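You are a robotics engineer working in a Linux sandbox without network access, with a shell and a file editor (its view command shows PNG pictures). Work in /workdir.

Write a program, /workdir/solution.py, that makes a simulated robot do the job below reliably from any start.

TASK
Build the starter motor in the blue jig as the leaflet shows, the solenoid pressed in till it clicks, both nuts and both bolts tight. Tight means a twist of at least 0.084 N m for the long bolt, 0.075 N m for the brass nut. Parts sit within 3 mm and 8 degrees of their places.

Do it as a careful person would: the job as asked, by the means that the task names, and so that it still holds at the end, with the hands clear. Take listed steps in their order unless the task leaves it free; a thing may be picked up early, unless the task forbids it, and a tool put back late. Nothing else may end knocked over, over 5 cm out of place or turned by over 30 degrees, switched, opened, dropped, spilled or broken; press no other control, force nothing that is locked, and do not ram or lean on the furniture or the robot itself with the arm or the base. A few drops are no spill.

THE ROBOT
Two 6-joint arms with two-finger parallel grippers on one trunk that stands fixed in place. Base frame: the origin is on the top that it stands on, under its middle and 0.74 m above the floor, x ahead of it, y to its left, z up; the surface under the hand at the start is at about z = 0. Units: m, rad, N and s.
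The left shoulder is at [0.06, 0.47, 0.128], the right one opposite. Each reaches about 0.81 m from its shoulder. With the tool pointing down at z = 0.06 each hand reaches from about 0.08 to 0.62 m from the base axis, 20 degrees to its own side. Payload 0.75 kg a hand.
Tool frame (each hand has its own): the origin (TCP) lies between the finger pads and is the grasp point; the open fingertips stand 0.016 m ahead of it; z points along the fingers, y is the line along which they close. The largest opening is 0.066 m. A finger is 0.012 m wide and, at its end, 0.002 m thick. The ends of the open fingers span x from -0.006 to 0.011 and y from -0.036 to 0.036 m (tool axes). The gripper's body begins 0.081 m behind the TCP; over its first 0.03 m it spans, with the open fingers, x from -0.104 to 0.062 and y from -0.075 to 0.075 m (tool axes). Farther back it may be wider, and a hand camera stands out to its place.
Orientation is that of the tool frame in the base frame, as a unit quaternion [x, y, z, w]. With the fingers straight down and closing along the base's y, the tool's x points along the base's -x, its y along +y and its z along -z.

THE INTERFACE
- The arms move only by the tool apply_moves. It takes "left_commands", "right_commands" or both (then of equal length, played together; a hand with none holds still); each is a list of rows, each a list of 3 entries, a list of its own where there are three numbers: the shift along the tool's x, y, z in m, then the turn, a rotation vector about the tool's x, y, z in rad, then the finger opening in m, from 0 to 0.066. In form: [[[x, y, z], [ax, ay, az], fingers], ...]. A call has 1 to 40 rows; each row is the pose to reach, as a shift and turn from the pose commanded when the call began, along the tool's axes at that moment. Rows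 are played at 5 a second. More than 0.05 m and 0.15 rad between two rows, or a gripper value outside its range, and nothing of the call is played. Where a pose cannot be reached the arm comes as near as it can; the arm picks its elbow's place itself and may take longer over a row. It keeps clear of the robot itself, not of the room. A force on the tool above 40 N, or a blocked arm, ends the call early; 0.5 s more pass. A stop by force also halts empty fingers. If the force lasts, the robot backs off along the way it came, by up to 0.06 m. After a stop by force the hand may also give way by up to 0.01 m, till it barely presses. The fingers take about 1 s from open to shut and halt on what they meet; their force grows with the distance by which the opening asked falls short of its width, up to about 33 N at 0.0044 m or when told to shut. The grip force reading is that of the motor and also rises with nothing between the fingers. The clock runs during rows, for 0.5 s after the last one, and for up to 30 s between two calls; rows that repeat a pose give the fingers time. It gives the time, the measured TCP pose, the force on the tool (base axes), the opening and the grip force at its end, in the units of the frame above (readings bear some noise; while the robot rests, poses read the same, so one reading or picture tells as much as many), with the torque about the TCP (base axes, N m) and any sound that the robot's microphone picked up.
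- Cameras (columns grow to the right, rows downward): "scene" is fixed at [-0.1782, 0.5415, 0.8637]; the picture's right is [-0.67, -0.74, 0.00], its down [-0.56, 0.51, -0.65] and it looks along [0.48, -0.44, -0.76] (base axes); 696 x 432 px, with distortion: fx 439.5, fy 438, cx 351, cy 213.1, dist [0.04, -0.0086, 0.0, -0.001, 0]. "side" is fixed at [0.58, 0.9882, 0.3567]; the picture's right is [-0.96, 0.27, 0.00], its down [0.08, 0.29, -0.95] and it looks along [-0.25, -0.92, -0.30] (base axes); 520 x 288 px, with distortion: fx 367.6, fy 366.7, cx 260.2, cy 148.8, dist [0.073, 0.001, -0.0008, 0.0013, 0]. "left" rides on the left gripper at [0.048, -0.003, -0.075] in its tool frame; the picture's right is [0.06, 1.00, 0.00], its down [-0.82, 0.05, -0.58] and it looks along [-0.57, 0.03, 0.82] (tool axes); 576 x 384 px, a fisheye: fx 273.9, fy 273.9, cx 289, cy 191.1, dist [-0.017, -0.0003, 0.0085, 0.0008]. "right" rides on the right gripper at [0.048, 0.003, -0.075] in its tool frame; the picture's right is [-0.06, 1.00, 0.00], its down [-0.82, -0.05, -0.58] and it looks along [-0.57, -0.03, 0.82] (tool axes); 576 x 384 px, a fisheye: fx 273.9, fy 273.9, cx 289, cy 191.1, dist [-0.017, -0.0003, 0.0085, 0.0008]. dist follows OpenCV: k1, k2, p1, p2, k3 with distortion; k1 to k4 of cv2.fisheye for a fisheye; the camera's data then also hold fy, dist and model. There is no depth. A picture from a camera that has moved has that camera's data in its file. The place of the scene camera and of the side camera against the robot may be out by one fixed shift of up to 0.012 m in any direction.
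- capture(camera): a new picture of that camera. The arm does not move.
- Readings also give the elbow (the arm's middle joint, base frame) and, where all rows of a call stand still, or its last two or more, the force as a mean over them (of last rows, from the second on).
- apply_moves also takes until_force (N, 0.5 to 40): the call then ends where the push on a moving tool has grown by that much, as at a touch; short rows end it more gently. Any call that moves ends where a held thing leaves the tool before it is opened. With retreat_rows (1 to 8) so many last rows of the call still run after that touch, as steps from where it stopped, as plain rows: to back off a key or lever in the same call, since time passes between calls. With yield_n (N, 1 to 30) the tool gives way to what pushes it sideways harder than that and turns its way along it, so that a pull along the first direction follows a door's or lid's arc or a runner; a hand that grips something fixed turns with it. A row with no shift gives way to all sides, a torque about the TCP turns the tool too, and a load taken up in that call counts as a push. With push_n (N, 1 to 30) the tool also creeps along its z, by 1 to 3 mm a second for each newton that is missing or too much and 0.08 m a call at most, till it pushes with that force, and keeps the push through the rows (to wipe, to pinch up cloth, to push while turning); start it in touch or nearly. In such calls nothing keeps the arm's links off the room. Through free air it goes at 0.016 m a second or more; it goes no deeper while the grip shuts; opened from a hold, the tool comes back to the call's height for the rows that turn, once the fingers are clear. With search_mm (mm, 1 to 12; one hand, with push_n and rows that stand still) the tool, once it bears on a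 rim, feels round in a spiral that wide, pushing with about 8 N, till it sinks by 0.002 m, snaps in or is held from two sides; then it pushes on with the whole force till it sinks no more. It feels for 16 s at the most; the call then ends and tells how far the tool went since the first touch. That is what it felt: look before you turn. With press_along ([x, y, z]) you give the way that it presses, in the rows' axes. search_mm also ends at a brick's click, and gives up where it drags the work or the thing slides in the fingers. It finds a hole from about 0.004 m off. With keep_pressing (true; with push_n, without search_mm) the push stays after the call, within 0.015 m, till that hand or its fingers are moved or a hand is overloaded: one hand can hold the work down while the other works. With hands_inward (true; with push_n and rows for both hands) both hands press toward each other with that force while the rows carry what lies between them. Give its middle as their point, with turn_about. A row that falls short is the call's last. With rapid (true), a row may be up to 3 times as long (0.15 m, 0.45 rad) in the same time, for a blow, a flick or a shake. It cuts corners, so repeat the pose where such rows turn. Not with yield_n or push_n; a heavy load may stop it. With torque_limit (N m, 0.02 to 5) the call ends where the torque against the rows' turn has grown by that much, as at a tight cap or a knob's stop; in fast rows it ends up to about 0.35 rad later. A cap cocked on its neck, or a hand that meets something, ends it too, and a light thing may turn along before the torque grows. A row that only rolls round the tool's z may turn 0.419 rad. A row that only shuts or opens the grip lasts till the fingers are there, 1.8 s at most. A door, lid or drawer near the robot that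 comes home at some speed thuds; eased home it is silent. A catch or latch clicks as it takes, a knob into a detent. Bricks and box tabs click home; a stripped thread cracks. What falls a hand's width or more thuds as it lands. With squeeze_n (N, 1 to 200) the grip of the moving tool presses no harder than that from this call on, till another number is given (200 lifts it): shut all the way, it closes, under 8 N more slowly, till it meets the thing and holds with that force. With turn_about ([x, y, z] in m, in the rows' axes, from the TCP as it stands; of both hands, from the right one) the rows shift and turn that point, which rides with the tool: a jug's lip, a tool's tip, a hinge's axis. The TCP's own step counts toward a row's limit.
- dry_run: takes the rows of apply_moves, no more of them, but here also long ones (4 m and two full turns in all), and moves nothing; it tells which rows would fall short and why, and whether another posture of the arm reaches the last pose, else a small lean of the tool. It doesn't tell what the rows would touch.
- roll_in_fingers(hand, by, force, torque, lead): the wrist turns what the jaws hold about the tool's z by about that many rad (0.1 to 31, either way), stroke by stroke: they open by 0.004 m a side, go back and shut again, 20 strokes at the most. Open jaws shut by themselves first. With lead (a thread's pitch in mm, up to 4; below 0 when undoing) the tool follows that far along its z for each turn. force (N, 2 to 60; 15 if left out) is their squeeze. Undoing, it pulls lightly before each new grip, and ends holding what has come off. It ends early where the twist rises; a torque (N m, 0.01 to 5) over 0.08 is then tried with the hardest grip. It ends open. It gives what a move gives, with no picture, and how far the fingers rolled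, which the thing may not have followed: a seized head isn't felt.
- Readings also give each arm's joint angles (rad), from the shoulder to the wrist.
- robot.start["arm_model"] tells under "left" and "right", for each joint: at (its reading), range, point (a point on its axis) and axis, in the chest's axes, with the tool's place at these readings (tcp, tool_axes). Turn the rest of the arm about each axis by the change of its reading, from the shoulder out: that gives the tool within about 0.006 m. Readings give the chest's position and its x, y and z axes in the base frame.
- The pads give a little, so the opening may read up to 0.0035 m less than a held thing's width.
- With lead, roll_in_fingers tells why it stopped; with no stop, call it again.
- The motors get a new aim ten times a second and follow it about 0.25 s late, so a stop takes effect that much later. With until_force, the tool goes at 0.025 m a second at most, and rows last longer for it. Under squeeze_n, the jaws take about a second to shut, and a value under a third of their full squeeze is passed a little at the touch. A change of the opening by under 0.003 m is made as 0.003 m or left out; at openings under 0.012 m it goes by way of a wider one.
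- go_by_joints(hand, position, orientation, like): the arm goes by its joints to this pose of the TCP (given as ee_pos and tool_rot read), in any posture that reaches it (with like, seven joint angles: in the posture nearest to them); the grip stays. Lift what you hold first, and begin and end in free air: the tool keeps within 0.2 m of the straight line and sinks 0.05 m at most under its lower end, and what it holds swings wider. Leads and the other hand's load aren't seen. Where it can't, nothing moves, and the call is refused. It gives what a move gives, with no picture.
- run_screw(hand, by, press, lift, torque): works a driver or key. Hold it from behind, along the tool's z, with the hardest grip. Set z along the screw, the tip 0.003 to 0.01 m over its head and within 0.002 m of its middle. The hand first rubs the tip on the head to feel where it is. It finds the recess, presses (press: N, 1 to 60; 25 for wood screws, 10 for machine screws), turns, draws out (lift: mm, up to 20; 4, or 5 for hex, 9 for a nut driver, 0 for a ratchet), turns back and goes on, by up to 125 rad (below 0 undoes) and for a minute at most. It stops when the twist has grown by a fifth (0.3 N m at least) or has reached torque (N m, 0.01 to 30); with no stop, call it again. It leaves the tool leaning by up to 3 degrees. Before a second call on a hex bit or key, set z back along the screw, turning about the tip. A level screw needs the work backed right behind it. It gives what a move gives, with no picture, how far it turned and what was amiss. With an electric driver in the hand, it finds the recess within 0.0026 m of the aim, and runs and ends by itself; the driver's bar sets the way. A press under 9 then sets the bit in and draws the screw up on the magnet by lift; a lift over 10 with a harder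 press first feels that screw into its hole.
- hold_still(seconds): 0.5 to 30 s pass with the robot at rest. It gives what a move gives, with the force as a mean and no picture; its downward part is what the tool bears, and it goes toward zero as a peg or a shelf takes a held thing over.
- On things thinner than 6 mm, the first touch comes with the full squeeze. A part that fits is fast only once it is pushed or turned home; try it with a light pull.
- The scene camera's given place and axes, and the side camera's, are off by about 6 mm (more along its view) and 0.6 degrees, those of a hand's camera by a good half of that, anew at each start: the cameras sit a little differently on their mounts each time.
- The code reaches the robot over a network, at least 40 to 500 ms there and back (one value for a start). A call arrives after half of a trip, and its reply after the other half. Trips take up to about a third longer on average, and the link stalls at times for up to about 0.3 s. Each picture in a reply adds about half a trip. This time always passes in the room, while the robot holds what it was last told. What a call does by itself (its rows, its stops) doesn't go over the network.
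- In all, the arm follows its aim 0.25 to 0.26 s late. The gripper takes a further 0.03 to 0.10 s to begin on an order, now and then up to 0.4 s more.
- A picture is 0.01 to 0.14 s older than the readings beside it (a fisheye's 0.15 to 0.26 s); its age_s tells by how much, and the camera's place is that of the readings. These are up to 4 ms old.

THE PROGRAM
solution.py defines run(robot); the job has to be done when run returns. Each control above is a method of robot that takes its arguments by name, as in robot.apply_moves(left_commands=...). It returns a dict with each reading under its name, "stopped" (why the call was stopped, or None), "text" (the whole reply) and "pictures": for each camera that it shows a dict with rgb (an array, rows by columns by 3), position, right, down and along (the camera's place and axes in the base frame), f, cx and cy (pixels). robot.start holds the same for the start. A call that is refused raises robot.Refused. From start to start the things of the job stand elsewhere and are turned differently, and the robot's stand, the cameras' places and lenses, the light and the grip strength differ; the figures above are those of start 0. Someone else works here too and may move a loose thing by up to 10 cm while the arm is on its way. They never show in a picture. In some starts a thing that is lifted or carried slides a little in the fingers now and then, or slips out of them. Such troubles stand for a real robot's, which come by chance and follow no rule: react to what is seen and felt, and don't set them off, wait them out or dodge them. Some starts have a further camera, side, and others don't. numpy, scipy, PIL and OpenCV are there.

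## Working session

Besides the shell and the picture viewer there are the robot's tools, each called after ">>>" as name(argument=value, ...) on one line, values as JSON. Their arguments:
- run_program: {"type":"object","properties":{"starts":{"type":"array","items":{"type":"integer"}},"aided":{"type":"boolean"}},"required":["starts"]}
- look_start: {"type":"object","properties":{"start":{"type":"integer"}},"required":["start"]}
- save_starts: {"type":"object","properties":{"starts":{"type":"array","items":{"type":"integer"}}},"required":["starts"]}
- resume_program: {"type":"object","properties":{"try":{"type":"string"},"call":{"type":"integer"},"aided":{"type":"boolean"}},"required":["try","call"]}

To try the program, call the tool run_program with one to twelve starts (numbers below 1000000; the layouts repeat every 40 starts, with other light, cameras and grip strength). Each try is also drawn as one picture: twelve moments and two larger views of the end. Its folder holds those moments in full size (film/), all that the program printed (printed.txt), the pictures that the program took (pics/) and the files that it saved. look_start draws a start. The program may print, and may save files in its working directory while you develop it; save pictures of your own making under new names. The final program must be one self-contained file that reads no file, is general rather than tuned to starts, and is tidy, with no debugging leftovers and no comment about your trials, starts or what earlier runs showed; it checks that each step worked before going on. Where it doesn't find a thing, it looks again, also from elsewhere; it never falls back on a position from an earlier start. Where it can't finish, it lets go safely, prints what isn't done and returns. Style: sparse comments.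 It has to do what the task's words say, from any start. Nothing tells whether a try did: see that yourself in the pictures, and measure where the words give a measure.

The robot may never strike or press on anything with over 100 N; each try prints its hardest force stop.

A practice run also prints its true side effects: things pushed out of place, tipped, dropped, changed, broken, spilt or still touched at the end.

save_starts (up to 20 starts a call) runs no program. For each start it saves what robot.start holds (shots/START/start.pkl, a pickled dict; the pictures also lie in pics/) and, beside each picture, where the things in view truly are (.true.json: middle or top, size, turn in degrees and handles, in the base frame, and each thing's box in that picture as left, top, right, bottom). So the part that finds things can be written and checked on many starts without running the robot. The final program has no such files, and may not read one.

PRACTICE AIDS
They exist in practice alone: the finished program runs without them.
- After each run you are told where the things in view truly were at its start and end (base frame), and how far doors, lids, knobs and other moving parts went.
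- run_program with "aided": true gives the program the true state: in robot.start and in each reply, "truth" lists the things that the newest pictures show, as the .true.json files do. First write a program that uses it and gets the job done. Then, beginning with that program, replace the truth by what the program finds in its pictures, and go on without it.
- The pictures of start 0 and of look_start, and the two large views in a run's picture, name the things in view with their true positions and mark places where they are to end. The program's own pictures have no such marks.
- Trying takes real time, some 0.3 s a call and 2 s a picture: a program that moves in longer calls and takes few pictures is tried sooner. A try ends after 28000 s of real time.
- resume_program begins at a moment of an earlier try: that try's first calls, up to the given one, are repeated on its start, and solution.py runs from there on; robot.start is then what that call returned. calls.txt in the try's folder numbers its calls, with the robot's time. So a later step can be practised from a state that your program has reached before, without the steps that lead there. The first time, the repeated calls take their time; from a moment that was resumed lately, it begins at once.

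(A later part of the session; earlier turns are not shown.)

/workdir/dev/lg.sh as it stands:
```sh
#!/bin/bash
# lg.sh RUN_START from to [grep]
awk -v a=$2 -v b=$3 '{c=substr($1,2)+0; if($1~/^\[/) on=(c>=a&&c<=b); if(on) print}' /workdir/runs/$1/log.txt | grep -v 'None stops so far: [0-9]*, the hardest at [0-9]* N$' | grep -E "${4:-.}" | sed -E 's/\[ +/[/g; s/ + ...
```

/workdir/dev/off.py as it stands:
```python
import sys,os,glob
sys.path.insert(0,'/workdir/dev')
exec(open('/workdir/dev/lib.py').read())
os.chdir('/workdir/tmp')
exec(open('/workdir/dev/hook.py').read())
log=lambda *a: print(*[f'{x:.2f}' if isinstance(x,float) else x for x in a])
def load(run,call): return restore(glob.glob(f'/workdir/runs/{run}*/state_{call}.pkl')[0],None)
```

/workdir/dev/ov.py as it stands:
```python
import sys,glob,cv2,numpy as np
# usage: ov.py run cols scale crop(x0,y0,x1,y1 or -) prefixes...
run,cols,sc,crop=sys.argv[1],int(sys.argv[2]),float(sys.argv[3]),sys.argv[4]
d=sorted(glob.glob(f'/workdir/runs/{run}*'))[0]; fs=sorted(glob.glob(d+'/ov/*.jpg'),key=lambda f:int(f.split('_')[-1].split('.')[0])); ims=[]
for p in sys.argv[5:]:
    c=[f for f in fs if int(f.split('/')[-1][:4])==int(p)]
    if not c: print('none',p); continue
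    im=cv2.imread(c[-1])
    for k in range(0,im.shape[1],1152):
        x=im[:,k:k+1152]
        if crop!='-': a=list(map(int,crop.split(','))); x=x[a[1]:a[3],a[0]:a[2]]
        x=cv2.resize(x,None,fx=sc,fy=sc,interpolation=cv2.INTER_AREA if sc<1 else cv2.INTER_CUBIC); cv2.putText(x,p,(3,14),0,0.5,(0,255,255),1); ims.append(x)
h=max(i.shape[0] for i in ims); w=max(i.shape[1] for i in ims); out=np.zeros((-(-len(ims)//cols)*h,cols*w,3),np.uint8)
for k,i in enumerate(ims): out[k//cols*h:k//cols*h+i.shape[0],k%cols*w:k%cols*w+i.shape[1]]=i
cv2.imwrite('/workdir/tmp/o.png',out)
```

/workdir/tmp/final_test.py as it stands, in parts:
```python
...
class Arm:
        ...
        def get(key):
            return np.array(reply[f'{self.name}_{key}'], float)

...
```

```bash
cd /workdir; W=210 dev/lg.sh 069_start1042 488 560 | head -30; ls runs/069_start1042/ov | awk -F_ '$1>=491 && $1<=505'; grep -h "inspect barrel" runs/06[4-9]*/log.txt | cut -c1-100; cat src/g_look.py
```

```text
[488 726s] held barrel [-2.2 -0.1 -0.9 -0.2 1.5 -1.1] 0.61 0.60 -0.01 
[488 726s] study r[1.1 -1. 0.9] 0.00 l[0.5 0.1 -1. ] 0.69 motor [0.1 -0.1]
[488 726s] over barrel [-2.5 -0. -0.9 -0.2 1.7 -0.1] 0.61 0.77 [('est-true', array([1.2, 0.8, -0.2]), 3, 2.2)]
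[488 726s] gate [-2.7 0.1 -4.3] [-0.6 2.2 -0. ]
[491 730s] reply apply_moves stopped in row 1 (right hand): the held thing left the tool; the commanded pose is now the measured one 
[491 730s] TROUBLE in insert the barrel slipped out of the fingers
[491 730s] TROUBLE the barrel slipped out of the fingers
[501 747s] study l[-0.6 -0.6 -0.5] 0.00 r[1. -2.4 -0.1] 0.52 motor [-0.6 0.2]
[501 747s] inspect barrel [-0.7 1.2 0.4 0.3 -0.1 0.6] 0.18 0.23
0501_149.jpg
0501_150.jpg
0501_151.jpg
0501_152.jpg
0501_153.jpg
[691 1134s] inspect barrel [-0.2 -0.5 -2.2 -0.8 -0.3 -1.9] 0.56 0.57
[608 809s] inspect barrel [ 0.6  1.  -0.5  0.1  0.2  0.5] 0.67 0.64
[652 1159s] inspect barrel [ 0.5  0.2  0.8 -0.4 -0.4 -2.7] 0.62 0.66
[527 754s] inspect barrel [-0.3  0.2 -0.6 -0.2  0.2 -0.3] 0.68 0.71
[602 910s] inspect barrel [ 1.   0.2 -1.1 -0.3  0.2 -0.3] 0.62 0.62
[619 887s] inspect barrel [-0.8  0.2 -0.7 -0.1  0.5 -0.2] 0.60 0.63
[599 829s] inspect barrel [-1.   0.6  0.6  0.2  0.1  0.4] 0.70 0.72
[553 719s] inspect barrel [-0.4  0.1 -0.4  0.  -0.   3.6] 0.65 0.66
[1310 2113s] inspect barrel [-0.8 -0.4 -0.5 -0.3  0.2  2.8] 0.60 0.63
[619 945s] inspect barrel [ 0.1  0.3 -0.8 -0.   0.5  1.3] 0.60 0.61
[567 931s] inspect barrel [ 0.3  0.8 -0.1  0.5 -0.4 -0.2] 0.56 0.59
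[659 1192s] inspect barrel [ 0.6 -0.  -0.  -0.4  0.  -3.1] 0.62 0.61
[515 806s] inspect barrel [ 1.4 -0.4 -0.7 -0.5 -0.4 -0.1] 0.59 0.58
[585 893s] inspect barrel [-0.7  0.3 -0.7  0.2  0.2 -0.5] 0.63 0.64
[586 962s] inspect barrel [-0.3 -0.1 -0.6 -0.1  0.7 -1.3] 0.62 0.62
[581 750s] inspect barrel [-0.3  0.  -0.   0.1 -0.3 -1.4] 0.68 0.70
[642 1092s] inspect barrel [-0.3  0.2 -0.3 -0.6 -0.3 -0.4] 0.59 0.58
[656 921s] inspect barrel [ 0.3  0.4 -0.6 -0.  -0.   2.1] 0.75 0.78
[567 808s] inspect barrel [-0.7  0.2  0.1 -0.1  0.  -1.8] 0.68 0.69
[551 750s] inspect barrel [ 1.   0.2 -0.4  0.2 -0.3  1.9] 0.66 0.69
[569 774s] inspect barrel [ 0.7  0.8 -0.4  0.1  0.   0.8] 0.69 0.70
[571 964s] inspect barrel [-1.  -0.1 -0.3 -0.3  0.2 -2.2] 0.70 0.70
[567 903s] inspect barrel [-0.5 -0.9 -0.7 -0.1  0.1  1.4] 0.71 0.72
[501 747s] inspect barrel [-0.7  1.2  0.4  0.3 -0.1  0.6] 0.18 0.23
[1093 1606s] inspect barrel [ 0.4  0.1 -0.4  0.1 -0.1 -2. ] 0.81 0.84
[601 919s] inspect barrel [ 0.5  0.1 -1.1  1.1 -1.1 -0.9] 0.57 0.63


# ---------------------------------------------------------------- looking with the hands' cameras

def fingers_at(chain, gap):
    return [(shape_of(name), [*chain, shift(y=side * gap / 2)]) for name, side in (('fingerp', 1), ('fingerm', -1))]


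class View:
    """A picture from a hand's camera, with the true pose of that hand still to be fitted."""

    def __init__(self, arm, doubt=1.0):
        self.arm, self.picture = arm, arm.picture()
        self.q, self.gap = arm.q, arm.gap
        if arm.sighted is not None:
            doubt *= min(1.0, 0.35 + 2 * np.abs(arm.q - arm.sighted).max())
        self.tool = Guess(arm.tool, min(0.0022 * doubt, 0.0075), 0.012 * doubt, (0, 0, -0.03))
        self.camera = [self.tool, arm.mount]
        for shape, chain in fingers_at([inv(arm.mount)], self.gap):
            for solid in shape.solids:
                rim = apply(Sight.product(chain), np.concatenate([edge[0] for edge in solid.edges(4)]) * MM)
                rim = rim[unit(rim)[:, 2] > 0.15]
                if len(rim) > 2:
                    hull = cv2.convexHull(self.picture.pixels(rim).astype(np.int32))
                    cv2.fillConvexPoly(self.picture.blocked, hull, 1)
                    cv2.polylines(self.picture.blocked, [hull], True, 1, 7)


def screens_before(eye, solid, solids):
    """The solids, each a shape with a chain, that may hide a part of this one."""
    def cone(shape, chain):
        ray = apply(Sight.product(chain), shape.middle) - eye
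        return unit(ray), np.arcsin(min(1, shape.radius / norm(ray))), norm(ray)

    way, width, far = cone(*solid)
    found = []
    for other in solids:
        ray, spread, away = cone(*other)
        if other is not solid and way @ ray > np.cos(width + spread) and away - other[0].radius < far + solid[0].radius:
            found.append((away, other))
    return [other for _, other in sorted(found, key=lambda entry: entry[0])]


def sights_of(room, views, things, chains=None):
    """Sights of these things in these views; chains gives the poses of those being fitted."""
    chains, sights = chains or {}, []
    tools = {arm: arm.tool for arm in room.arms} | {view.arm: view.tool for view in views}
    chains = {arm.held: [tools[arm], arm.grip] for arm in room.arms if arm.held} | chains
    solids = {t: (t.shape, chains.get(t, [t.T])) for t in [*room.things, *things]
              if t in chains or not (t.covered or t.lost or t.name == 'leaflet')}
    for view in views:
        eye, other = Sight.product(view.camera), view.arm.other
        hand = [*fingers_at([tools[other]], other.gap), (shape_of('palm'), [tools[other]])]
        for thing in things:
            shape, chain = solids[thing]
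            middle = apply(inv(eye) @ Sight.product(chain), shape.middle)
            if norm(middle) < 0.42 and unit(middle)[2] > 0.4 - shape.radius / norm(middle):
                screens = screens_before(eye[:3, 3], solids[thing], [*solids.values(), *hand])
                trust = 0.15 if thing is view.arm.held and shape is shape_of('bolt') else min(1, 0.2 / norm(middle)) ** 2
                sights.append(Sight(view.picture, view.camera, shape, chain, screens, trust))
                sights[-1].thing, sights[-1].view = thing, view
    return sights


def agreement(sights, thing=None, view=None):
    """The share of the expected edges that the pictures show."""
    chosen = [s for s in sights if thing in (None, s.thing) and view in (None, s.view) and len(s.k) >= 8]
    return sum(s.match() * len(s.k) for s in chosen) / max(1, sum(len(s.k) for s in chosen))


def support(sights):
    """The edges that are there, less a share of all that are expected."""
    return sum(s.trust * (s.match() - 0.3) * len(s.k) / (s.k[-1] + 1) for s in sights if len(s.k) >= 8)


def thread_offset(view, T, inside):
    """Finds the bright thread of a bolt near T; gives the way across the view (x, y of T) and the offset, or zeros."""
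    M = inv(Sight.product(view.camera)) @ T
    side = unit(np.cross(EZ, inv(M)[:3, 3]))
    u, z = np.arange(-14, 14.1, 0.25), np.r_[4.5:16:0.5, 18.5:25:0.5]
    pixels = view.picture.pixels(apply(M, (u[:, None] * side + z[:, None, None] * EZ) * MM))
    tone = np.sqrt(cv2.remap(view.picture.rgb, pixels.astype('f4'), None, cv2.INTER_CUBIC).min(-1).astype('f4'))
    slope = ndimage.gaussian_filter1d(tone, 2, order=1)
    slope = slope / (np.abs(slope) + 0.5)
    thread, shank = (rows.mean(0)[:, None] - rows.mean(0) for rows in (slope[z < 17], slope[z > 17]))
    step = np.maximum(ndimage.uniform_filter1d(tone[(12 < z) & (z < 17)].mean(0) - tone[z > 17].mean(0), 18), 0)
    score = thread - 0.35 * np.maximum(shank, 0) + 0.6 * np.tanh(np.interp((u[:, None] + u) / 2, u, step) / 3)
    score -= 0.0005 * (u[:, None] + u) ** 2 + 0.06 * (u - u[:, None] - 5) ** 2
    left, right = u[list(np.unravel_index(score.argmax(), score.shape))]
    # The side that faces the inside mirrors the dark barrel, so only the other edge can be trusted.
    inward = side @ unit(apply(inv(T), inside) * [1, 1, 0])
    middle = left + 2.7 if inward > 0.5 else right - 2.7 if inward < -0.5 else (left + right) / 2
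    log('  thread', middle, right - left, inward, score.max())
    return np.r_[side[:2], middle * MM] * (score.max() > 0.3)


def viewpoints(arm, target, distances, rises, above=0.25):
    """Postures whose camera shows the target above the picture's middle, with the ways they look."""
    grid = np.meshgrid(np.arange(24) * np.pi / 12, np.array(rises) * DEG, distances, [0, np.pi])
    azimuth, rise, distance, roll = (a.ravel() for a in grid)
    frames = spin(2, azimuth) @ spin(1, np.pi / 2 + rise)
    frames[:, :3, 3] = target - distance[:, None] * frames[:, :3, 2]
    q = arm.solve(frames @ spin(2, roll - np.pi / 2) @ rx(-above) @ inv(arm.mount))
    keep = slack(q) > 0.08
    return q[keep], frames[keep]


def calibrate_mount(arm):
    """Fits the camera's place on the hand to the fingers that it sees."""
    mount, sights = Guess(arm.mount, 0.002, 0.005), []
    for opening in (OPEN, 0.02):
        arm.set_fingers(opening)
        picture = arm.picture()
        picture.blocked[300:] = 1
        sights += [Sight(picture, [mount], *finger) for finger in fingers_at([], arm.gap)]
    hunt(sights, mount)
    fit(sights, [mount], (2.5, 1.5, 1, 0.7))
    arm.mount = mount.T
    arm.set_fingers(OPEN)


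def blue_spot(picture, camera):
    """The middle of the largest patch of the jig's blue on the bench, and its area."""
    x, y = np.meshgrid(np.arange(0.1, 0.52, 0.004), np.arange(-0.35, 0.35, 0.004))
    points = np.stack([x, y, np.full(x.shape, 0.03)], -1)
    pixels = picture.pixels(apply(inv(camera), points))
    r, g, b = np.moveaxis(cv2.remap(picture.rgb, pixels.astype('f4'), None, cv2.INTER_LINEAR) + 4.0, -1, 0)
    blue = ndimage.binary_opening(picture.shows(pixels) & (b > 1.45 * r) & (b > 1.25 * g), iterations=2)
    patches, count = ndimage.label(ndimage.binary_closing(blue, iterations=4))
    if not count:
        return None, 0
    patch = patches == np.bincount(patches[patches > 0]).argmax()
    return points[patch].mean(0), patch.sum() * 0.004 ** 2


def fit_jig(picture):
    """The jig as the picture shows it, with the share of its edges that agree."""
    place, area = blue_spot(picture, picture.given)
    if area < 0.008:
        return 0, None
    jig = Guess(shift(*place[:2]) @ rz(-np.pi / 2), (0.025, 0.025, 0.005), (0.005, 0.005, 0.08))
    sights = [Sight(picture, [picture.given], shape_of('jig'), [jig])]
    hunt(sights, jig, 12000)
    fit(sights, [jig])
    log('jig', sights[0].match(), jig.T[:3, 3] / MM)
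    return sights[0].match(), Thing('jig', shift(*jig.T[:2, 3]) @ rz(heading(jig.T[:3, 0])))


def find_jig(room):
    """Finds the jig in the scene camera or, where that leaves doubt, from the hands."""
    finds = [fit_jig(room.scene()), fit_jig(Picture(room.robot.start['pictures']['scene']))]
    for arm in room.arms:
        if max(match for match, _ in finds) < 0.4:
            q, _ = viewpoints(arm, np.array([0.3, 0, 0]), [0.38], [60, 75])
            room.travel(arm, q[np.abs(q - arm.q).max(1).argmin()])
            finds.append(fit_jig(arm.picture()))
            room.park(arm)
    match, jig = max(finds, key=lambda find: find[0])
    if match < 0.25:
        raise Trouble("the jig wasn't found")
    return jig


def calibrate_arm(room, arm, jig, views):
    """Learns the arm's errors from four more views of the jig, in postures as unlike as can be."""
    q, _ = viewpoints(arm, jig.middle, [0.24, 0.3], [45, 60, 75, 88])
    q = q[(room.clearance(arm, q, OPEN, 0.04) > 0.03) & (slack(q) > 0.15)]
    tried, before = [], len(views)
    while len(views) < before + 4:
        if len(tried) == 10 or not len(q):
            raise Trouble(f"the {arm.name} camera doesn't make out the jig")
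        novelty = (np.linalg.norm((q[:, None] - tried) * [1, 2, 2, 1, 1, 0.4], axis=-1).min(1) if tried
                   else -np.abs(q - arm.q).max(1))
        tried.append(q[novelty.argmax()])
        room.travel(arm, tried[-1])
        view = View(arm, 2.5 if len(views) > before else 4)
        sights = sights_of(room, [view], [jig])
        hunt(sights, view.tool, 8000)
        fit(sights, [view.tool], (6, 4, 2.5, 1.5, 1, 0.7))
        if agreement(sights) > 0.35:
            views.append(view)
            room.learn(views)
```

View /workdir/runs/069_start1042/ov/0501_149.jpg

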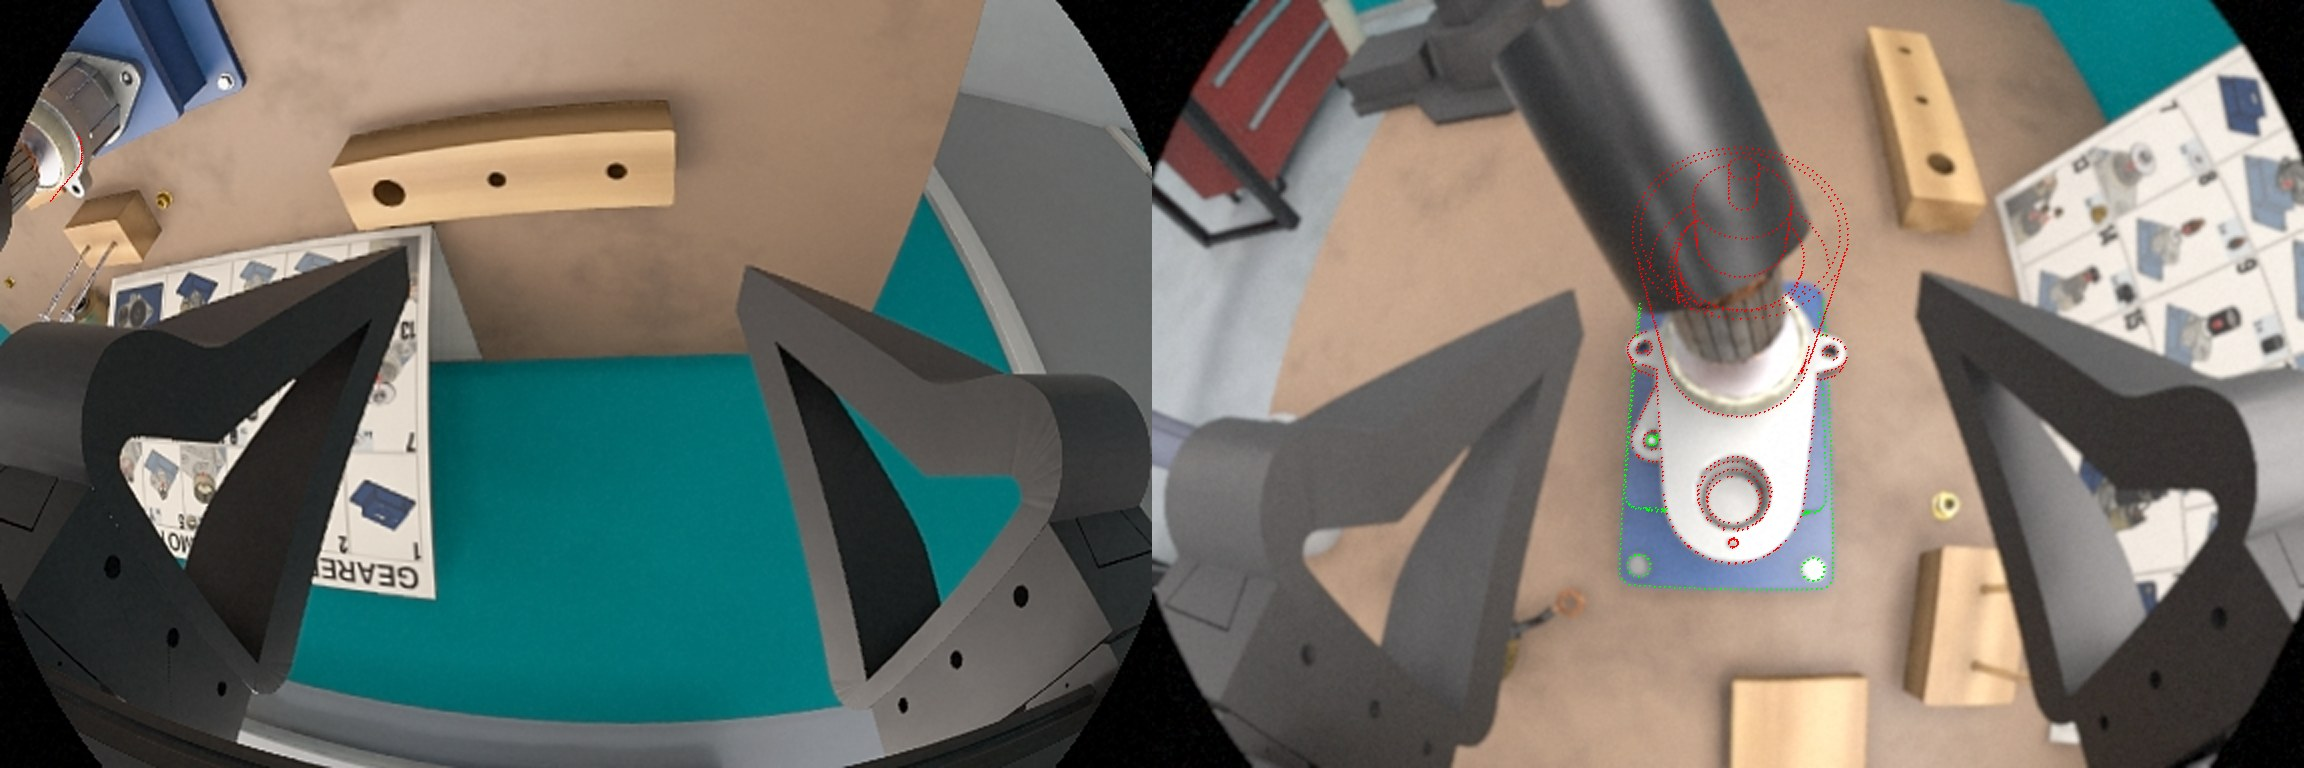

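```bash
cd /workdir; W=200 dev/lg.sh 069_start1044 347 470 | grep -v "study" | head -70; cat src/k_survey.py
```

```text
[347 512s] inspect planet [0.4 0.1 -0. -0. -0.1 0.2] 0.61 0.62
[347 512s] TRUTH [('planet carrier', [0.326, 0.07, 0.08], -128.0, 0), ('planet gear', [0.408, 0.415, 0.006], -162.0, 0), ('planet gear', [0.312, 0.064, 0.113], -17.0, 0), ('planet gear', [0.328, 0.085
[347 512s] CHECKPOINT place planet rss 359 347 real 772 wait 459 cpu 107
[347 512s] plan left [np.int64(21), np.int64(4)] True -1.76 -0.40 [0. 20.]
[350 518s] locate planet [-0.2 -1.5 0. ] [-0.2 -0.3 13.4] tool [0.2 0.3 0.1 0. 0.1 0.1] 0.56
[350 518s] TROUBLE the planet is turned otherwise than it seemed
[350 518s] plan left [np.int64(15), np.int64(10)] True -1.91 -0.80 [0. 20.]
[353 526s] locate planet [-0.3 -0.5 0.1] [0.4 -0.2 5.8] tool [-0.3 0. 0.4 -0. -0.2 0. ] 0.57
[355 527s] locate planet [-0.3 -0.6 0.1] [0.7 -0.3 -0.8] tool [0.2 0. 0.3 0. -0. -0. ] 0.56
[357 530s] at grasp [0.1 -0.3 0.6 0.1 0. -0. ] [-0.4 0.1 1.3]
[360 534s] gap 17.00 18.00 31.90 [-0.4 -0.1 0.7 -0. -0. 0.2]
[362 535s] held planet [1.2 -0.5 -0.6 -1. -0.6 1. ] 0.41 0.41 0.00 
[362 535s] insert -0.87 [9. 6.]
[363 537s] route True 23 tilt 0.00 [-0.6 0.2 2.1 0.9 1.1 0.8] [-1.2 0.1 1.8 0.7 0.7 2.1] 0.29
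[364 540s] reply apply_moves stopped in row 5 (left hand): the held thing left the tool; the commanded pose is now the measured one 
[364 540s] TROUBLE in insert the planet slipped out of the fingers
[364 540s] TROUBLE the planet slipped out of the fingers
[373 551s] found planet 4.23 [6.4 1.4] [441.8 366.4 10.3] 94.42
[377 557s] examine planet 2 [4.1 0.3 2.5 1. 0.9 -0.2] 0.56 93.62
[377 557s] plan left [np.int64(15), np.int64(0)] True -4.85 -1.20 [0. 7.]
[380 591s] locate planet [-2.8 0.5 0. ] [0.3 -0.3 4.4] tool [-0.1 0.3 0.5 0. -0.2 -0. ] 0.45
[383 594s] locate planet [-0. 0.2 0.1] [-0.1 0.1 0.6] tool [-0.2 -0. 0.1 -0. -0. 0. ] 0.43
[387 598s] at grasp [-0.1 0.3 -0.5 -0.1 -0. 0.2] [4.3 -4.4 -1.1]
[390 601s] gap 0.00 18.00 23.00 [2.2 -1.1 0.7 0.1 0.2 0.2]
[392 604s] TROUBLE the fingers missed the planet
[398 614s] examine planet 2 [0.6 -0.6 -6.1 1.5 -4. 0. ] 0.29 98.10
[398 614s] TROUBLE the planet isn't where it was
[458 690s] found planet 4.74 [6.3 1.6] [444. 376.8 9.5] 89.13
[462 703s] examine planet 2 [-0.7 0.9 -0.7 -0.4 -1.2 -0. ] 0.59 91.01
[462 703s] TROUBLE no grasp was found for the planet


# ---------------------------------------------------------------- finding the parts

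WAYS_OF_LOOKING = (-EZ, unit((-0.3, 0.6, -1)))


def view_of(room, arm, target, distances=(0.3, 0.34), rises=(55, 65, 77, 89), way=-EZ):
    """Brings the hand's camera to the target, looking along this way if it can; gives a list of one view or none."""
    q, frames = viewpoints(arm, target, distances, rises, 0.15)
    cost = 0.5 * np.abs((q - arm.q) * [1, 1, 1, 1, 1, 0.5]).max(1) - np.minimum(slack(q) / 0.2, 1)
    q = q[np.argsort(cost + 8 * np.linalg.norm(frames[:, :3, 3] - target, axis=1) - 3 * frames[:, :3, 2] @ way)]
    if len(q):
        room.make_way(arm, q[:1])
    if arm.opening < OPEN:
        room.rise(arm)
        arm.set_fingers(OPEN)
    if not room.visit(arm, q):
        return []
    arm.forget()
    return [View(arm)]


def look_round(room, arm, way=-EZ):
    """Views of the arm's half of the bench."""
    targets = [(0.1, 0.2), (0.18, 0.08), (0.3, 0.12), (0.43, 0.07), (0.46, 0.2), (0.58, 0.27), (0.58, 0.44), (0.45, 0.54),
               (0.42, 0.37), (0.3, 0.54), (0.28, 0.4), (0.27, 0.26), (0.19, 0.38), (0.14, 0.3)]
    views = [view for x, y in targets for view in view_of(room, arm, np.array([x, y * arm.side, 0]), way=way)]
    room.park(arm)
    return views


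def nearest_view(room, target, **wishes):
    """A view from the hand on the target's side or, failing that, from the other one."""
    for arm in sorted(room.arms, key=lambda arm: -arm.side * target[1]):
        if not arm.held and (views := view_of(room, arm, target, **wishes)):
            return views
    return []


def find_leaflet(room, jig):
    """Fits the leaflet, which stands behind the jig and before the wall."""
    behind = jig.T @ rz(np.pi / 2)
    room.wall = np.r_[behind[:3, 0], behind[:3, 0] @ behind[:3, 3] + 0.405]
    picture = room.scene()
    leaflet = Guess(behind @ shift(0.22, -0.02), (0.012, 0.04, 0.002), (0.003, 0.003, 0.03))
    sights = [Sight(picture, [picture.given], shape_of('leaflet'), [leaflet])]
    hunt(sights, leaflet, 10000)
    fit(sights, [leaflet])
    log('leaflet', tw(inv(behind) @ leaflet.T), sights[0].match())
    return Thing('leaflet', leaflet.T)


def wake(room):
    """Calibrates both arms at the jig; gives the views taken for that."""
    views = []
    for arm in room.arms:
        arm.find_aim()
        calibrate_mount(arm)
    for arm in room.arms:
        room.park(arm)
    jig = find_jig(room)
    room.things += [jig, find_leaflet(room, jig)]
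    for arm in room.arms:
        calibrate_arm(room, arm, jig, views)
        room.park(arm)
    return views


def survey(room, names):
    """Finds these things, looking over the bench again from another side while any is missing."""
    views = wake(room)
    room.things += [Thing(name, shift(0.5), lost=True) for name in names]
    for way in WAYS_OF_LOOKING:
        for arm in room.arms:
            views += look_round(room, arm, way * (1, arm.side, 1))
        recognise(room, views)
        room.learn(views)
        if not any(t.lost for t in room.things):
            break
    for thing in room.things:
        if thing.name in TURNED and not thing.lost:
            find_turn(room, views, thing)
    room.floor = 0.0


def search(room, thing, way, shunned):
    """Looks for a lost thing round its last place, then farther off, then all over the bench, but not at shunned spots."""
    views, last = [], np.clip(thing.middle, (0.12, -0.55, 0), (0.6, 0.55, 0))
    for arm in room.arms:
        room.rise(arm)
    for radius, count in [(0.07, 3), (0.16, 6)] * (not shunned) + [(None, 0)]:
        for angle in range(count):
            views += nearest_view(room, last + (*polar(radius, 360 * angle / count), 0), way=way)
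        for arm in room.arms * (not count):
            views += look_round(room, arm, way * (1, arm.side, 1))
        with contextlib.suppress(Trouble):
            recognise(room, views, shunned, wary=bool(count or shunned))
        if not thing.lost:
            return


def examine(room, thing):
    """Looks at a part from close by, from two sides, unless it plainly stands as it was found."""
    plain = lean_of(thing.T) < 0.1 and not PARTS[thing.name].keyed and thing.name not in TURNED
    if thing.examined or plain:
        return
    views, notched = [], thing.name == 'cover' and lean_of(thing.T) < 0.3 and thing.T[2, 3] < 0.015
    axis = heading(thing.T[:3, 0] if notched else thing.T[:3, 2] if lean_of(thing.T) > 0.5 else -thing.middle)
    for angle in (0, 180) if notched else (-50, 50):
        way = -unit((*polar(1, axis / DEG + angle), 1 if notched else 1.3))
        views += nearest_view(room, thing.middle, distances=(0.19, 0.23), rises=(45, 55, 70), way=way)
    if views:
        before = thing.T
        adjust(room, views)
        if thing.name in TURNED:
            find_turn(room, views, thing)
        if notched:
            log('notch', openness(views, thing.T), openness(views, thing.T @ rz(np.pi)))
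            thing.T = max((thing.T, thing.T @ rz(np.pi)), key=lambda T: openness(views, T))
        seen = agreement(settle(room, views, thing, 0.001, 0.03))
        log('examine', thing.name, len(views), tw(inv(before) @ thing.T), seen, lean_of(thing.T) / DEG)
        if seen < 0.3:
            thing.T, thing.lost = before, True
            raise Trouble(f"the {thing.name} isn't where it was")
    thing.examined = True
```

```bash
cd /workdir; W=200 dev/lg.sh 069_start1012 1130 1690 | grep -v "study\|thread\|  ear\|  head\|  lower" | head -120
```

```text
[1134 1845s] lower 0.00 [1. 0. 4.2] [4.1 8.7 3.6] 18.60
[1135 1846s] pressed [0.1 1.8 1.8] [0.4 1.5 8.4] 18.90
[1135 1846s] down [-1. 0.3 1.8 0.4 0.7 -0. ]
[1140 1850s] inspect cover [0.4 -0.1 1.2 -0.7 -0.7 0.6] 0.64 0.64
[1140 1850s] TRUTH [('nose casting', [0.323, 0.055, 0.079], -90.0, 0), ('brush cover', [0.324, 0.07, 0.22], -90.0, 0)]
[1140 1850s] CHECKPOINT place bolt rss 364 1140 real 2641 wait 2203 cpu 227
[1140 1850s] TROUBLE no grasp was found for the bolt
[1147 1861s] bolt [-22.5 -2.9 5. -0.3 0.9 -26.6]
[1147 1861s] TROUBLE no grasp was found for the bolt
[1205 1939s] bolt [-20.8 -2.5 5.4 0.2 -0.1 -4.4]
[1205 1939s] TROUBLE no grasp was found for the bolt
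[1263 2018s] bolt [-20. -2.7 6.4 -0. -0.2 4.3]
[1263 2018s] plan left [np.int64(0), np.int64(0)] True -3.17 -1.00 [2. 12.]
[1266 2024s] locate bolt [-0. 0.9 -0.1] [-0. -0.3 -26.6] tool [-0.5 -0.2 -0.3 0.1 -0. -0.1] 0.53
[1266 2024s] TROUBLE the bolt is turned otherwise than it seemed
[1325 2106s] bolt [-20.3 -2.8 5.9 0. -0.2 10.5]
[1325 2106s] TROUBLE no grasp was found for the bolt
[1383 2185s] bolt [-20.8 -3. 5.9 -0.1 0. -27.7]
[1383 2185s] TROUBLE no grasp was found for the bolt
[1441 2263s] bolt [-20.7 -0.8 5.7 0.9 -0.2 22.9]
[1441 2263s] TROUBLE no grasp was found for the bolt
[1499 2341s] bolt [-21. -2.8 5.1 0.1 0.1 -22.3]
[1499 2341s] TROUBLE no grasp was found for the bolt
[1557 2420s] bolt [-20.2 -2.4 6.2 0.2 -0.2 -16.9]
[1557 2420s] plan right [np.int64(3), np.int64(21)] False -3.21 -1.50 [0. 20.]
[1560 2426s] locate bolt [-0.4 0.8 -0.1] [-0.1 -0.4 -9.5] tool [0.4 -0. -0.5 0. 0.2 0. ] 0.53
[1564 2431s] locate bolt [0.1 -0. -0.3] [-1.1 -1.1 -3.4] tool [1.5 -0.2 -0.6 0.1 0.7 0.2] 0.47
[1570 2439s] at grasp [1.3 -0.3 -0. 0. 0. -0.2] [-0.3 0.8 -1.1]
[1572 2441s] gap 9.00 10.40 32.20 [1. -0.3 -0.3 -0. 0. -0.3]
[1574 2443s] held bolt [1.9 0. -0.3 -0.3 -0.6 -0.5] 0.54 0.57 0.03 
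[1574 2443s] rest -inf [482. -332. 0. 1.1 -2.9 -130.1] -0.00 12
[1574 2443s] route True 23 tilt 2.45 [0.4 0.5 1.1 0.8 1.5 1.5] [0. 0.5 1.3 0.8 1.7 1.1] 0.12
[1577 2448s] held bolt [-0.8 -0.4 -0.2 -0.1 0.3 0.2] 0.39 0.64 0.25 [-5.9 -8.3 -3. -3.3 2.3 0.3]
[1579 2452s] lower 5.65 [-0.1 -0.8 -0.6] [3. -0.8 1.8] 9.00
[1580 2453s] lower 0.00 [1.6 -0.9 3. ] [1.5 -0.4 1.4] 9.00
[1581 2454s] pressed [2. -0.9 -1.6] [0.3 -0.1 1.9] 9.00
[1585 2458s] locate bolt [-7.3 1.2 0.2] [1.5 -2.3 -16.4] tool [-3. 2.9 -0.9 0. -0.7 0.4] 0.33
[1585 2458s] TROUBLE no grasp was found for the bolt
[1592 2467s] bolt [21.1 -1. 5. -0.6 0.6 32.4]
[1592 2467s] plan right [np.int64(15), np.int64(21)] False -3.79 -1.50 [0. 20.]
[1595 2477s] locate bolt [0.4 -0.9 -0.1] [-0. 0.3 -1.4] tool [0.6 -0.2 -0.5 0.1 0.2 0. ] 0.66
[1598 2480s] locate bolt [-0.1 -0.1 -0.4] [0.2 1.2 -1.9] tool [0.4 -0. -0.2 0. 0.1 -0. ] 0.69
[1602 2486s] at grasp [0.3 0. 0.2 0.1 -0. 0.1] [-0.5 -0.2 1.6]
[1604 2488s] gap 9.00 10.40 33.20 [0.6 0.1 0.4 0.1 0.1 0. ]
[1606 2490s] held bolt [0.2 0.4 -0.3 0.2 -0.1 -0.1] 0.73 0.73 0.01 
[1606 2490s] rest -inf [198.4 -159.6 0. -0.6 1.4 -71. ] -0.00 14
[1606 2490s] route True 26 tilt 1.44 [0.9 0.3 1.5 -0.9 1.1 -1.7] [1.6 0. 1.9 -0.8 1.5 -1.2] 0.10
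[1609 2495s] held bolt [-0.1 -0.3 -0.1 -0. -0. 0. ] 0.63 0.65 0.02 
[1612 2499s] lower 6.35 [-0. -0.8 0.3] [-0.9 1.1 2. ] 9.00
[1613 2501s] lower 0.00 [-0.5 0. 0.3] [-1. 0.1 0.7] 9.00
[1614 2502s] pressed [1. 0.5 -2. ] [-1.1 0.3 5.9] 9.00
[1617 2506s] reply apply_moves None heard: thud
[1618 2506s] locate bolt [-1.6 -0.5 0. ] [0.9 -0.2 -1.9] tool [0.4 -0.4 0.7 -0.1 0.2 -0.2] 0.03
[1618 2506s] TROUBLE the bolt isn't where it was
[1626 2517s] found bolt 12.48 [7. 1.7] [131.2 -186.1 3.8] 88.17
[1630 2525s] examine bolt 2 [1.2 0.3 1. -0.8 -1.9 0.8] 0.41 89.90
[1630 2525s] plan right [np.int64(0), np.int64(10)] False -5.36 -1.00 [2. 12.]
[1633 2531s] locate bolt [6.1 2.2 0. ] [-0.5 0.3 0.1] tool [1.1 0.1 -0.7 -0.1 0. 0.1] 0.55
[1636 2534s] locate bolt [-0.2 0.2 -0.1] [-0.8 0.8 -0.2] tool [-0.2 -0.2 -0.1 -0. -0.2 0. ] 0.53
[1642 2542s] at grasp [1.5 0.4 -2.1 -0.1 -0. -0.2] [-8.2 -15.4 19.4]
[1644 2544s] gap 12.20 10.40 32.70 [-1.6 4.2 0.2 -0.8 0. -0. ]
[1646 2546s] held bolt [2.1 -5.4 -0.9 -2.2 -0.3 -1.4] 0.62 0.63 0.02 
[1646 2546s] rest -5.06 [136.9 260.4 2.5 70.4 -65.3 70.2] -0.92 14
[1646 2546s] route True 48 tilt 88.08 [1.9 -0.1 2.5 -0.9 1. 2.2] [1.3 0.6 1.4 0.4 0.6 -0.7] 0.72
[1649 2553s] held bolt [-0.4 0.8 -0.1 0.2 0.1 0.1] 0.71 0.80 0.09 [-4.3 1. 0.1 0.2 1.9 0.3]
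[1653 2558s] lower 4.96 [-0.1 -0.3 -0.9] [0.4 0.9 2.1] 12.20
[1654 2560s] lower 0.00 [0.5 -0.3 0.1] [-1.4 -2.3 4.2] 12.20
[1655 2561s] pressed [1.2 2. 1.8] [0.2 -1.5 8.4] 12.20
[1659 2566s] locate bolt [-0.8 1.1 -0. ] [0.4 -0.3 -0.5] tool [0.6 -0.4 -0.4 0. 0.2 0.1] 0.59
[1659 2566s] FAILED place bolt the bolt couldn't be put in its place: the bolt isn't where it was
[1659 2566s] TRUTH [('brush cover', [0.324, 0.07, 0.22], -90.0, 0), ('long bolt', [0.447, -0.275, 0.005], -132.0, 88), ('long bolt', [0.143, 0.196, 0.005], 3.0, 88)]
[1659 2566s] CHECKPOINT place bolt rss 364 1659 real 3100 wait 2639 cpu 250
[1659 2566s] plan left [np.int64(12), np.int64(0)] True -2.74 -1.00 [2. 12.]
[1663 2580s] locate bolt [0.7 -1.6 -0.7] [0.5 0.2 0.1] tool [2.7 -0.2 -2.5 -0. 0.6 -0.1] 0.60
[1666 2583s] locate bolt [0.1 -0.1 -0.2] [-0.6 0.1 -0. ] tool [0.4 -0. -0.3 -0. 0.2 -0. ] 0.56
[1668 2586s] at grasp [-1.3 -1.6 -6.2 -0.4 -1.1 0.3] [1.4 -10.3 12.4]
[1670 2590s] TROUBLE the fingers missed the bolt
[1676 2597s] examine bolt 2 [-3.5 2.6 3.2 0.3 -1.8 0.5] 0.62 90.20
[1676 2597s] TROUBLE no grasp was found for the bolt
[1683 2607s] found bolt 14.91 [7.2 2. ] [141.5 192.7 4.9] 87.95
[1687 2616s] examine bolt 2 [-3.1 -1.5 -1.5 -0. 0. 0.4] 0.56 88.16
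[1687 2616s] plan right [np.int64(0), np.int64(10)] True -3.67 -1.00 [2. 12.]
```

```bash
cd /workdir; ls -t dev | head -40; grep -l "Plan(" dev/*.py tmp/*.py; ls shots | wc -l; cat dev/u4.py | head -60; grep -n "def make_bolt" -A10 src/c_models.py;  grep -n "def make_planet" -A5 src/c_models.py; grep -n "def make_stand" -A4 src/c_models.py
```

```text
opt.py
x9.py
hook.py
models.tpl
nt.py
rs.py
final.py
fj2.py
fj.py
ins.py
ovs.py
sc4.py
sc3.py
xdry.py
sc2.py
sc.py
pl3.py
xd.py
pl2.py
cw3.py
x8.py
f5.py
e1.py
f4.py
f3.py
f2.py
f1.py
cw2.py
cv1.py
st1.py
b4.py
b2.py
b3.py
pl1.py
br.py
b1.py
mon.sh
u4.py
mock.py
u3.py
dev/pl1.py
dev/pl2.py
dev/pl3.py
dev/x8.py
tmp/e1.py
tmp/final.py
tmp/final_test.py
tmp/t1.py
tmp/t5.py
40
exec(open('/workdir/dev/mock.py').read())
L=[]; log=lambda *a:L.append(a)
job,m=mock('052_start45',755)
for _ in range(10):
    action,seat=job.todo[0]
    if action=='place':
        _t=Fitter.take
        def take(self,arm,thing,grasp,width,*a): m.width=width; _t(self,arm,thing,grasp,width,*a)
        Fitter.take=take
    else:
        m.width=THREADS[seat.name].flats; m.turned=getattr(seat,'tt',0); m.total=0.0075/THREADS[seat.name].pitch*6.28
    n=m.n; L.clear(); t=time.time(); getattr(job,action)(seat); job.todo.pop(0); job.mend(); seat.tt=m.turned*(action!='place')
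    if action=='place': Fitter.take=_t
    print(action,seat.name,m.n-n,'calls',sum(a[0]=='stroke' for a in L),'strokes',round(time.time()-t,1),seat.screwing and round(seat.screwing.left*1e3,2),[a[1] for a in L if 'TROUBLE' in a[0]])
job.clear_away()
135:def make_bolt():
136-    return Shape([tube(STEEL, 2.5, 0, 125.4), tube(STEEL, 6.7, 125.4, 125.4 + 1.5), hexagon(STEEL, 10.4, 125.4 + 1.5, 134)], 1, 0.5)
137-
138-
139-def make_head():
140-    return Shape(make_bolt().solids[1:], 1, 0.5)
141-
142-
143-def make_palm():
144-    return Shape([block(DARK, -24, 24, -78, 78, -112, -80), block(DARK, -30, 30, -32, 32, -260, -112),
145-                  block(DARK, 24, 64, -14, 14, -100, -66), block(DARK, -106, -30, -42, 42, -150, -104)], 12, 4)
72:def make_planet():
73-    return Shape([tube(DARK, 9.7, 0, 12), Turned(COPPER, [(2.4, 0), (5, 0), (5, 12.4), (2.4, 12.4)]),
74-                  tube(CUT, 2.4, 0, 13)], 1, 0.5, rough=0.4)
75-
76-
77-def make_bearing():
157:def make_stand():
158-    return Shape([block(WOOD, -45, 45, -28, 28, 0, 42),
159-                  *[tube(CUT, 3.5, 4, 42, at=(x, 0)) for x in (-22, 22)]], 3, 1.5)
160-
161-
```

```bash
cd /workdir; cat dev/pl3.py; echo ------; cat dev/pl2.py; ls shots | tr '\n' ' '; ls shots/2 shots/2/pics
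```

```text
exec(open('/workdir/dev/off.py').read())
job=load('057_start173',483); room=job.room; seat=job.todo[0][1]; seat.find_in(room)
for a in room.arms: a.ease=99
thing=room.named('armature')[0]; plan=Plan(room,thing,seat); arm,k,way,direct=plan.pick([])
tool=thing.T@plan.part.tools[k]; arm.q=arm.solve(shift(z=0.03)@tool); arm.hold(thing,inv(plan.part.tools[k]),plan.part.widths[k],4)
plan=Plan(room,thing,seat)
_rate=rate
def rate(room,arm,tools,*a,**k):
    r=_rate(room,arm,tools,*a,**k); print(len(tools),np.isfinite(reachable(arm,tools,LIFT)).sum(),np.isfinite(r[0]).sum(), np.unique(np.round(tools[:,2,3],3))); return r
print(plan.goal_on_bench(arm))
------
# the planner's choices with and without the shoulder's strain
exec(open('/workdir/dev/off.py').read())
import re,time
log=lambda *a:0
for d in sorted(glob.glob('/workdir/runs/057*')):
    L=open(d+'/log.txt',errors='ignore').read()
    for name in ('nose','pinion','armature','barrel','solenoid','planet'):
        m=re.search(r'\[(\d+) \d+s\] CHECKPOINT place '+name,L)
        if not m: continue
        out=[]
        for ease in (99,9.2):
            job=load(os.path.basename(d),int(m[1])); room=job.room; seat=job.todo[0][1]; seat.find_in(room)
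            for a in room.arms: a.ease=ease
            thing=min([t for t in room.named(name) if not t.seated],key=lambda t:norm(t.middle-seat.on.middle))
            plan=Plan(room,thing,seat)
            try: arm,k,way,direct=plan.pick([])
            except Trouble as e: out.append('FAIL'); continue
            tool=thing.T@plan.part.tools[k]; M=moment(arm.solve(tool),plan.part.weight); M2=0
            if direct:
                arm.q=arm.solve(shift(z=0.03)@tool); arm.hold(thing,inv(plan.part.tools[k]),plan.part.widths[k],plan.part.weight)
                if plan.way_in(arm): M2=moment(arm.solve(seat.at(0)@inv(arm.grip)),arm.load)
            out.append(f'{arm.name[0]} lean {lean_of(tool@DOWN)/DEG:2.0f} {"D" if direct else "R"} M {M:4.1f} seat {M2:4.1f}')
        print(d[-3:],f'{name:9}',' -> '.join(out) if out[0]!=out[1] else out[0],flush=True)
0 1 10 11 12 13 14 15 16 17 18 19 2 20 21 22 23 24 25 26 27 28 29 3 30 31 32 33 34 35 36 37 38 39 4 5 6 7 8 9 shots/2:
pics
start.pkl

shots/2/pics:
000_left.json
000_left.png
000_left.true.json
000_right.json
000_right.png
000_right.true.json
000_scene.json
000_scene.png
000_scene.true.json
000_side.json
000_side.png
000_side.true.json
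```

```bash
cd /workdir; python3 - <<'E'
import json,glob
for n in range(40):
    th={}
    for f in glob.glob(f'shots/{n}/pics/*.true.json'):
        d=json.load(open(f)); d=d if isinstance(d,list) else d.get('things',d)
        for t in d: th[t['name'],tuple(t.get('centre') or t.get('top'))]=t
    if n==0: print(list(th.values())[:2]); print(sorted({k[0] for k in th}))
    g=lambda nm:[(t.get('centre') or t.get('top'))[:2] for t in th.values() if nm in t['name']]
    print(n,len(th),'jig',g('jig'),'bolts',g('long bolt'),'barrel',g('barrel'),[(t['name'],t['tilt']) for t in th.values() if t.get('tilt',0)>5])
E
```

```text
[{'name': 'nose casting', 'centre': [0.236, 0.27, 0.035], 'size': [0.156, 0.104, 0.07], 'yaw': -78.0, 'tilt': 0, 'foot_top_z': [0.0, 0.07], 'box': [180, -116, 371, -13]}, {'name': 'pinion clutch', 'centre': [0.402, 0.225, 0.038], 'size': [0.04, 0.04, 0.076], 'yaw': -6.0, 'tilt': 0, 'foot_top_z': [0.0, 0.076], 'box': [205, 72, 250, 117]}]
['armature', 'bearing plate', 'brush cover', 'brush plate', 'long bolt', 'magnet barrel', 'new solenoid', 'nose casting', 'pinion clutch', 'planet carrier', 'planet gear', 'ring gear', 'solenoid plunger']
0 16 jig [] bolts [[0.433, 0.034], [0.426, -0.009]] barrel [[0.532, -0.331]] [('brush plate', 8), ('new solenoid', 91)]
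1 16 jig [] bolts [[0.456, -0.217], [0.456, -0.26]] barrel [[0.492, -0.425]] [('new solenoid', 91)]
2 16 jig [] bolts [[0.465, -0.04], [0.46, -0.084]] barrel [[0.256, -0.425]] [('brush plate', 8), ('new solenoid', 91)]
3 16 jig [] bolts [[0.458, -0.221], [0.46, -0.265]] barrel [[0.658, -0.408]] [('brush plate', 8), ('new solenoid', 91)]
4 16 jig [] bolts [[0.488, -0.107], [0.479, -0.15]] barrel [[0.132, -0.271]] [('brush plate', 12), ('new solenoid', 91)]
5 16 jig [] bolts [[0.473, -0.239], [0.467, -0.283]] barrel [[0.607, -0.472]] [('brush plate', 8), ('new solenoid', 91)]
6 16 jig [] bolts [[0.423, 0.006], [0.423, -0.038]] barrel [[0.131, -0.322]] [('brush plate', 8), ('new solenoid', 91)]
7 16 jig [] bolts [[0.489, -0.157], [0.483, -0.2]] barrel [[0.488, -0.427]] [('armature', 90), ('brush plate', 8), ('new solenoid', 91)]
8 16 jig [] bolts [[0.482, -0.191], [0.483, -0.235]] barrel [[0.496, -0.391]] [('brush plate', 8), ('new solenoid', 91)]
9 16 jig [] bolts [[0.467, -0.166], [0.472, -0.209]] barrel [[0.47, -0.501]] [('brush plate', 8), ('new solenoid', 91)]
10 16 jig [] bolts [[0.478, -0.195], [0.463, -0.236]] barrel [[0.583, -0.402]] [('brush plate', 38), ('new solenoid', 91)]
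11 16 jig [] bolts [[0.426, -0.153], [0.404, -0.192]] barrel [[0.388, -0.629]] [('pinion clutch', 90), ('brush plate', 8), ('new solenoid', 91)]
12 16 jig [] bolts [[0.46, -0.112], [0.467, -0.156]] barrel [[0.382, -0.383]] [('brush plate', 8), ('new solenoid', 91)]
13 16 jig [] bolts [[0.447, -0.152], [0.45, -0.196]] barrel [[0.557, -0.444]] [('brush plate', 8), ('new solenoid', 91)]
14 16 jig [] bolts [[0.475, -0.14], [0.46, -0.181]] barrel [[0.356, -0.497]] [('brush plate', 8)]
15 16 jig [] bolts [[0.458, -0.172], [0.47, -0.214]] barrel [[0.114, -0.291]] [('brush plate', 8), ('new solenoid', 91)]
16 16 jig [] bolts [[0.475, -0.174], [0.466, -0.217]] barrel [[0.488, -0.344]] [('brush plate', 11), ('new solenoid', 91)]
17 16 jig [] bolts [[0.415, -0.279], [0.433, -0.319]] barrel [[0.203, -0.525]] [('brush plate', 8), ('new solenoid', 91)]
18 16 jig [] bolts [[0.467, -0.149], [0.465, -0.193]] barrel [[0.441, -0.49]] [('brush plate', 8), ('new solenoid', 91)]
19 16 jig [] bolts [[0.454, -0.061], [0.457, -0.105]] barrel [[0.469, -0.394]] [('brush plate', 10), ('new solenoid', 91)]
20 16 jig [] bolts [[0.478, -0.226], [0.479, -0.27]] barrel [[0.123, -0.286]] [('brush plate', 8), ('new solenoid', 91)]
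21 16 jig [] bolts [[0.493, -0.191], [0.479, -0.233]] barrel [[0.378, -0.334]] [('brush plate', 8), ('new solenoid', 91)]
22 16 jig [] bolts [[0.466, -0.189], [0.468, -0.233]] barrel [[0.454, -0.095]] [('brush plate', 8), ('new solenoid', 91)]
23 16 jig [] bolts [[0.485, -0.053], [0.491, -0.097]] barrel [[0.476, -0.261]] [('planet carrier', 75), ('brush plate', 8), ('new solenoid', 91)]
24 16 jig [] bolts [[0.478, -0.264], [0.476, -0.308]] barrel [[0.224, -0.43]] [('pinion clutch', 90), ('planet carrier', 75), ('brush plate', 8), ('new solenoid', 91)]
25 16 jig [] bolts [[0.474, -0.224], [0.463, -0.266]] barrel [[0.203, -0.499]] [('brush plate', 8), ('new solenoid', 91)]
26 16 jig [] bolts [[0.424, -0.195], [0.437, -0.237]] barrel [[0.424, -0.088]] [('armature', 90), ('brush plate', 8), ('new solenoid', 91)]
27 16 jig [] bolts [[0.479, -0.248], [0.467, -0.29]] barrel [[0.638, -0.327]] [('pinion clutch', 90), ('brush plate', 8), ('new solenoid', 91)]
28 16 jig [] bolts [[0.403, -0.225], [0.41, -0.268]] barrel [[0.262, -0.601]] [('armature', 90), ('brush plate', 8), ('new solenoid', 91)]
29 16 jig [] bolts [[0.437, -0.26], [0.435, -0.304]] barrel [[0.455, -0.419]] [('brush plate', 8), ('new solenoid', 91)]
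30 16 jig [] bolts [[0.447, -0.159], [0.45, -0.202]] barrel [[0.322, -0.553]] [('brush plate', 30), ('new solenoid', 91)]
31 16 jig [] bolts [[0.486, -0.216], [0.49, -0.26]] barrel [[0.364, -0.503]] [('brush plate', 8), ('new solenoid', 91)]
32 16 jig [] bolts [[0.491, -0.213], [0.483, -0.256]] barrel [[0.484, -0.419]] [('armature', 90), ('brush plate', 8), ('new solenoid', 91)]
33 16 jig [] bolts [[0.482, -0.038], [0.491, -0.081]] barrel [[0.461, -0.266]] [('brush plate', 8), ('new solenoid', 91)]
34 16 jig [] bolts [[0.48, -0.229], [0.465, -0.27]] barrel [[0.48, -0.376]] [('armature', 90), ('brush plate', 8), ('new solenoid', 91)]
35 16 jig [] bolts [[0.415, -0.262], [0.417, -0.306]] barrel [[0.022, -0.217]] [('brush plate', 8), ('new solenoid', 91)]
36 16 jig [] bolts [[0.426, -0.181], [0.435, -0.224]] barrel [[0.38, -0.43]] [('brush plate', 8), ('new solenoid', 91)]
37 16 jig [] bolts [[0.407, -0.241], [0.406, -0.285]] barrel [[0.527, -0.414]] [('pinion clutch', 90), ('brush plate', 8), ('new solenoid', 91)]
38 16 jig [] bolts [[0.424, -0.1], [0.427, -0.144]] barrel [[0.293, -0.361]] [('pinion clutch', 90), ('armature', 90), ('brush plate', 8), ('new solenoid', 91)]
39 16 jig [] bolts [[0.478, -0.248], [0.463, -0.289]] barrel [[0.556, -0.557]] [('brush plate', 7), ('new solenoid', 91)]
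```

```bash
cd /workdir; ls runs/069_start1044/ov | awk -F_ '$1>=377 && $1<=462' | tr '\n' ' '; grep -h "planet" runs/069_start1044/met.txt; python3 dev/ov.py 069_start1044 3 0.5 - 377 380 383 398 462
```

```text
0377_90.jpg 0377_91.jpg 0380_92.jpg 0383_93.jpg 0398_94.jpg 0398_95.jpg 0462_96.jpg 0462_97.jpg {'name': 'planet carrier', 'centre': [0.673, 0.354, 0.038], 'size': [0.043, 0.043, 0.076], 'yaw': -105.0, 'tilt': 0, 'foot_top_z': [0.0, 0.077]}
{'name': 'planet gear', 'centre': [0.408, 0.415, 0.006], 'size': [0.018, 0.018, 0.012], 'yaw': -162.0, 'tilt': 0, 'foot_top_z': [0.0, 0.012]}
```

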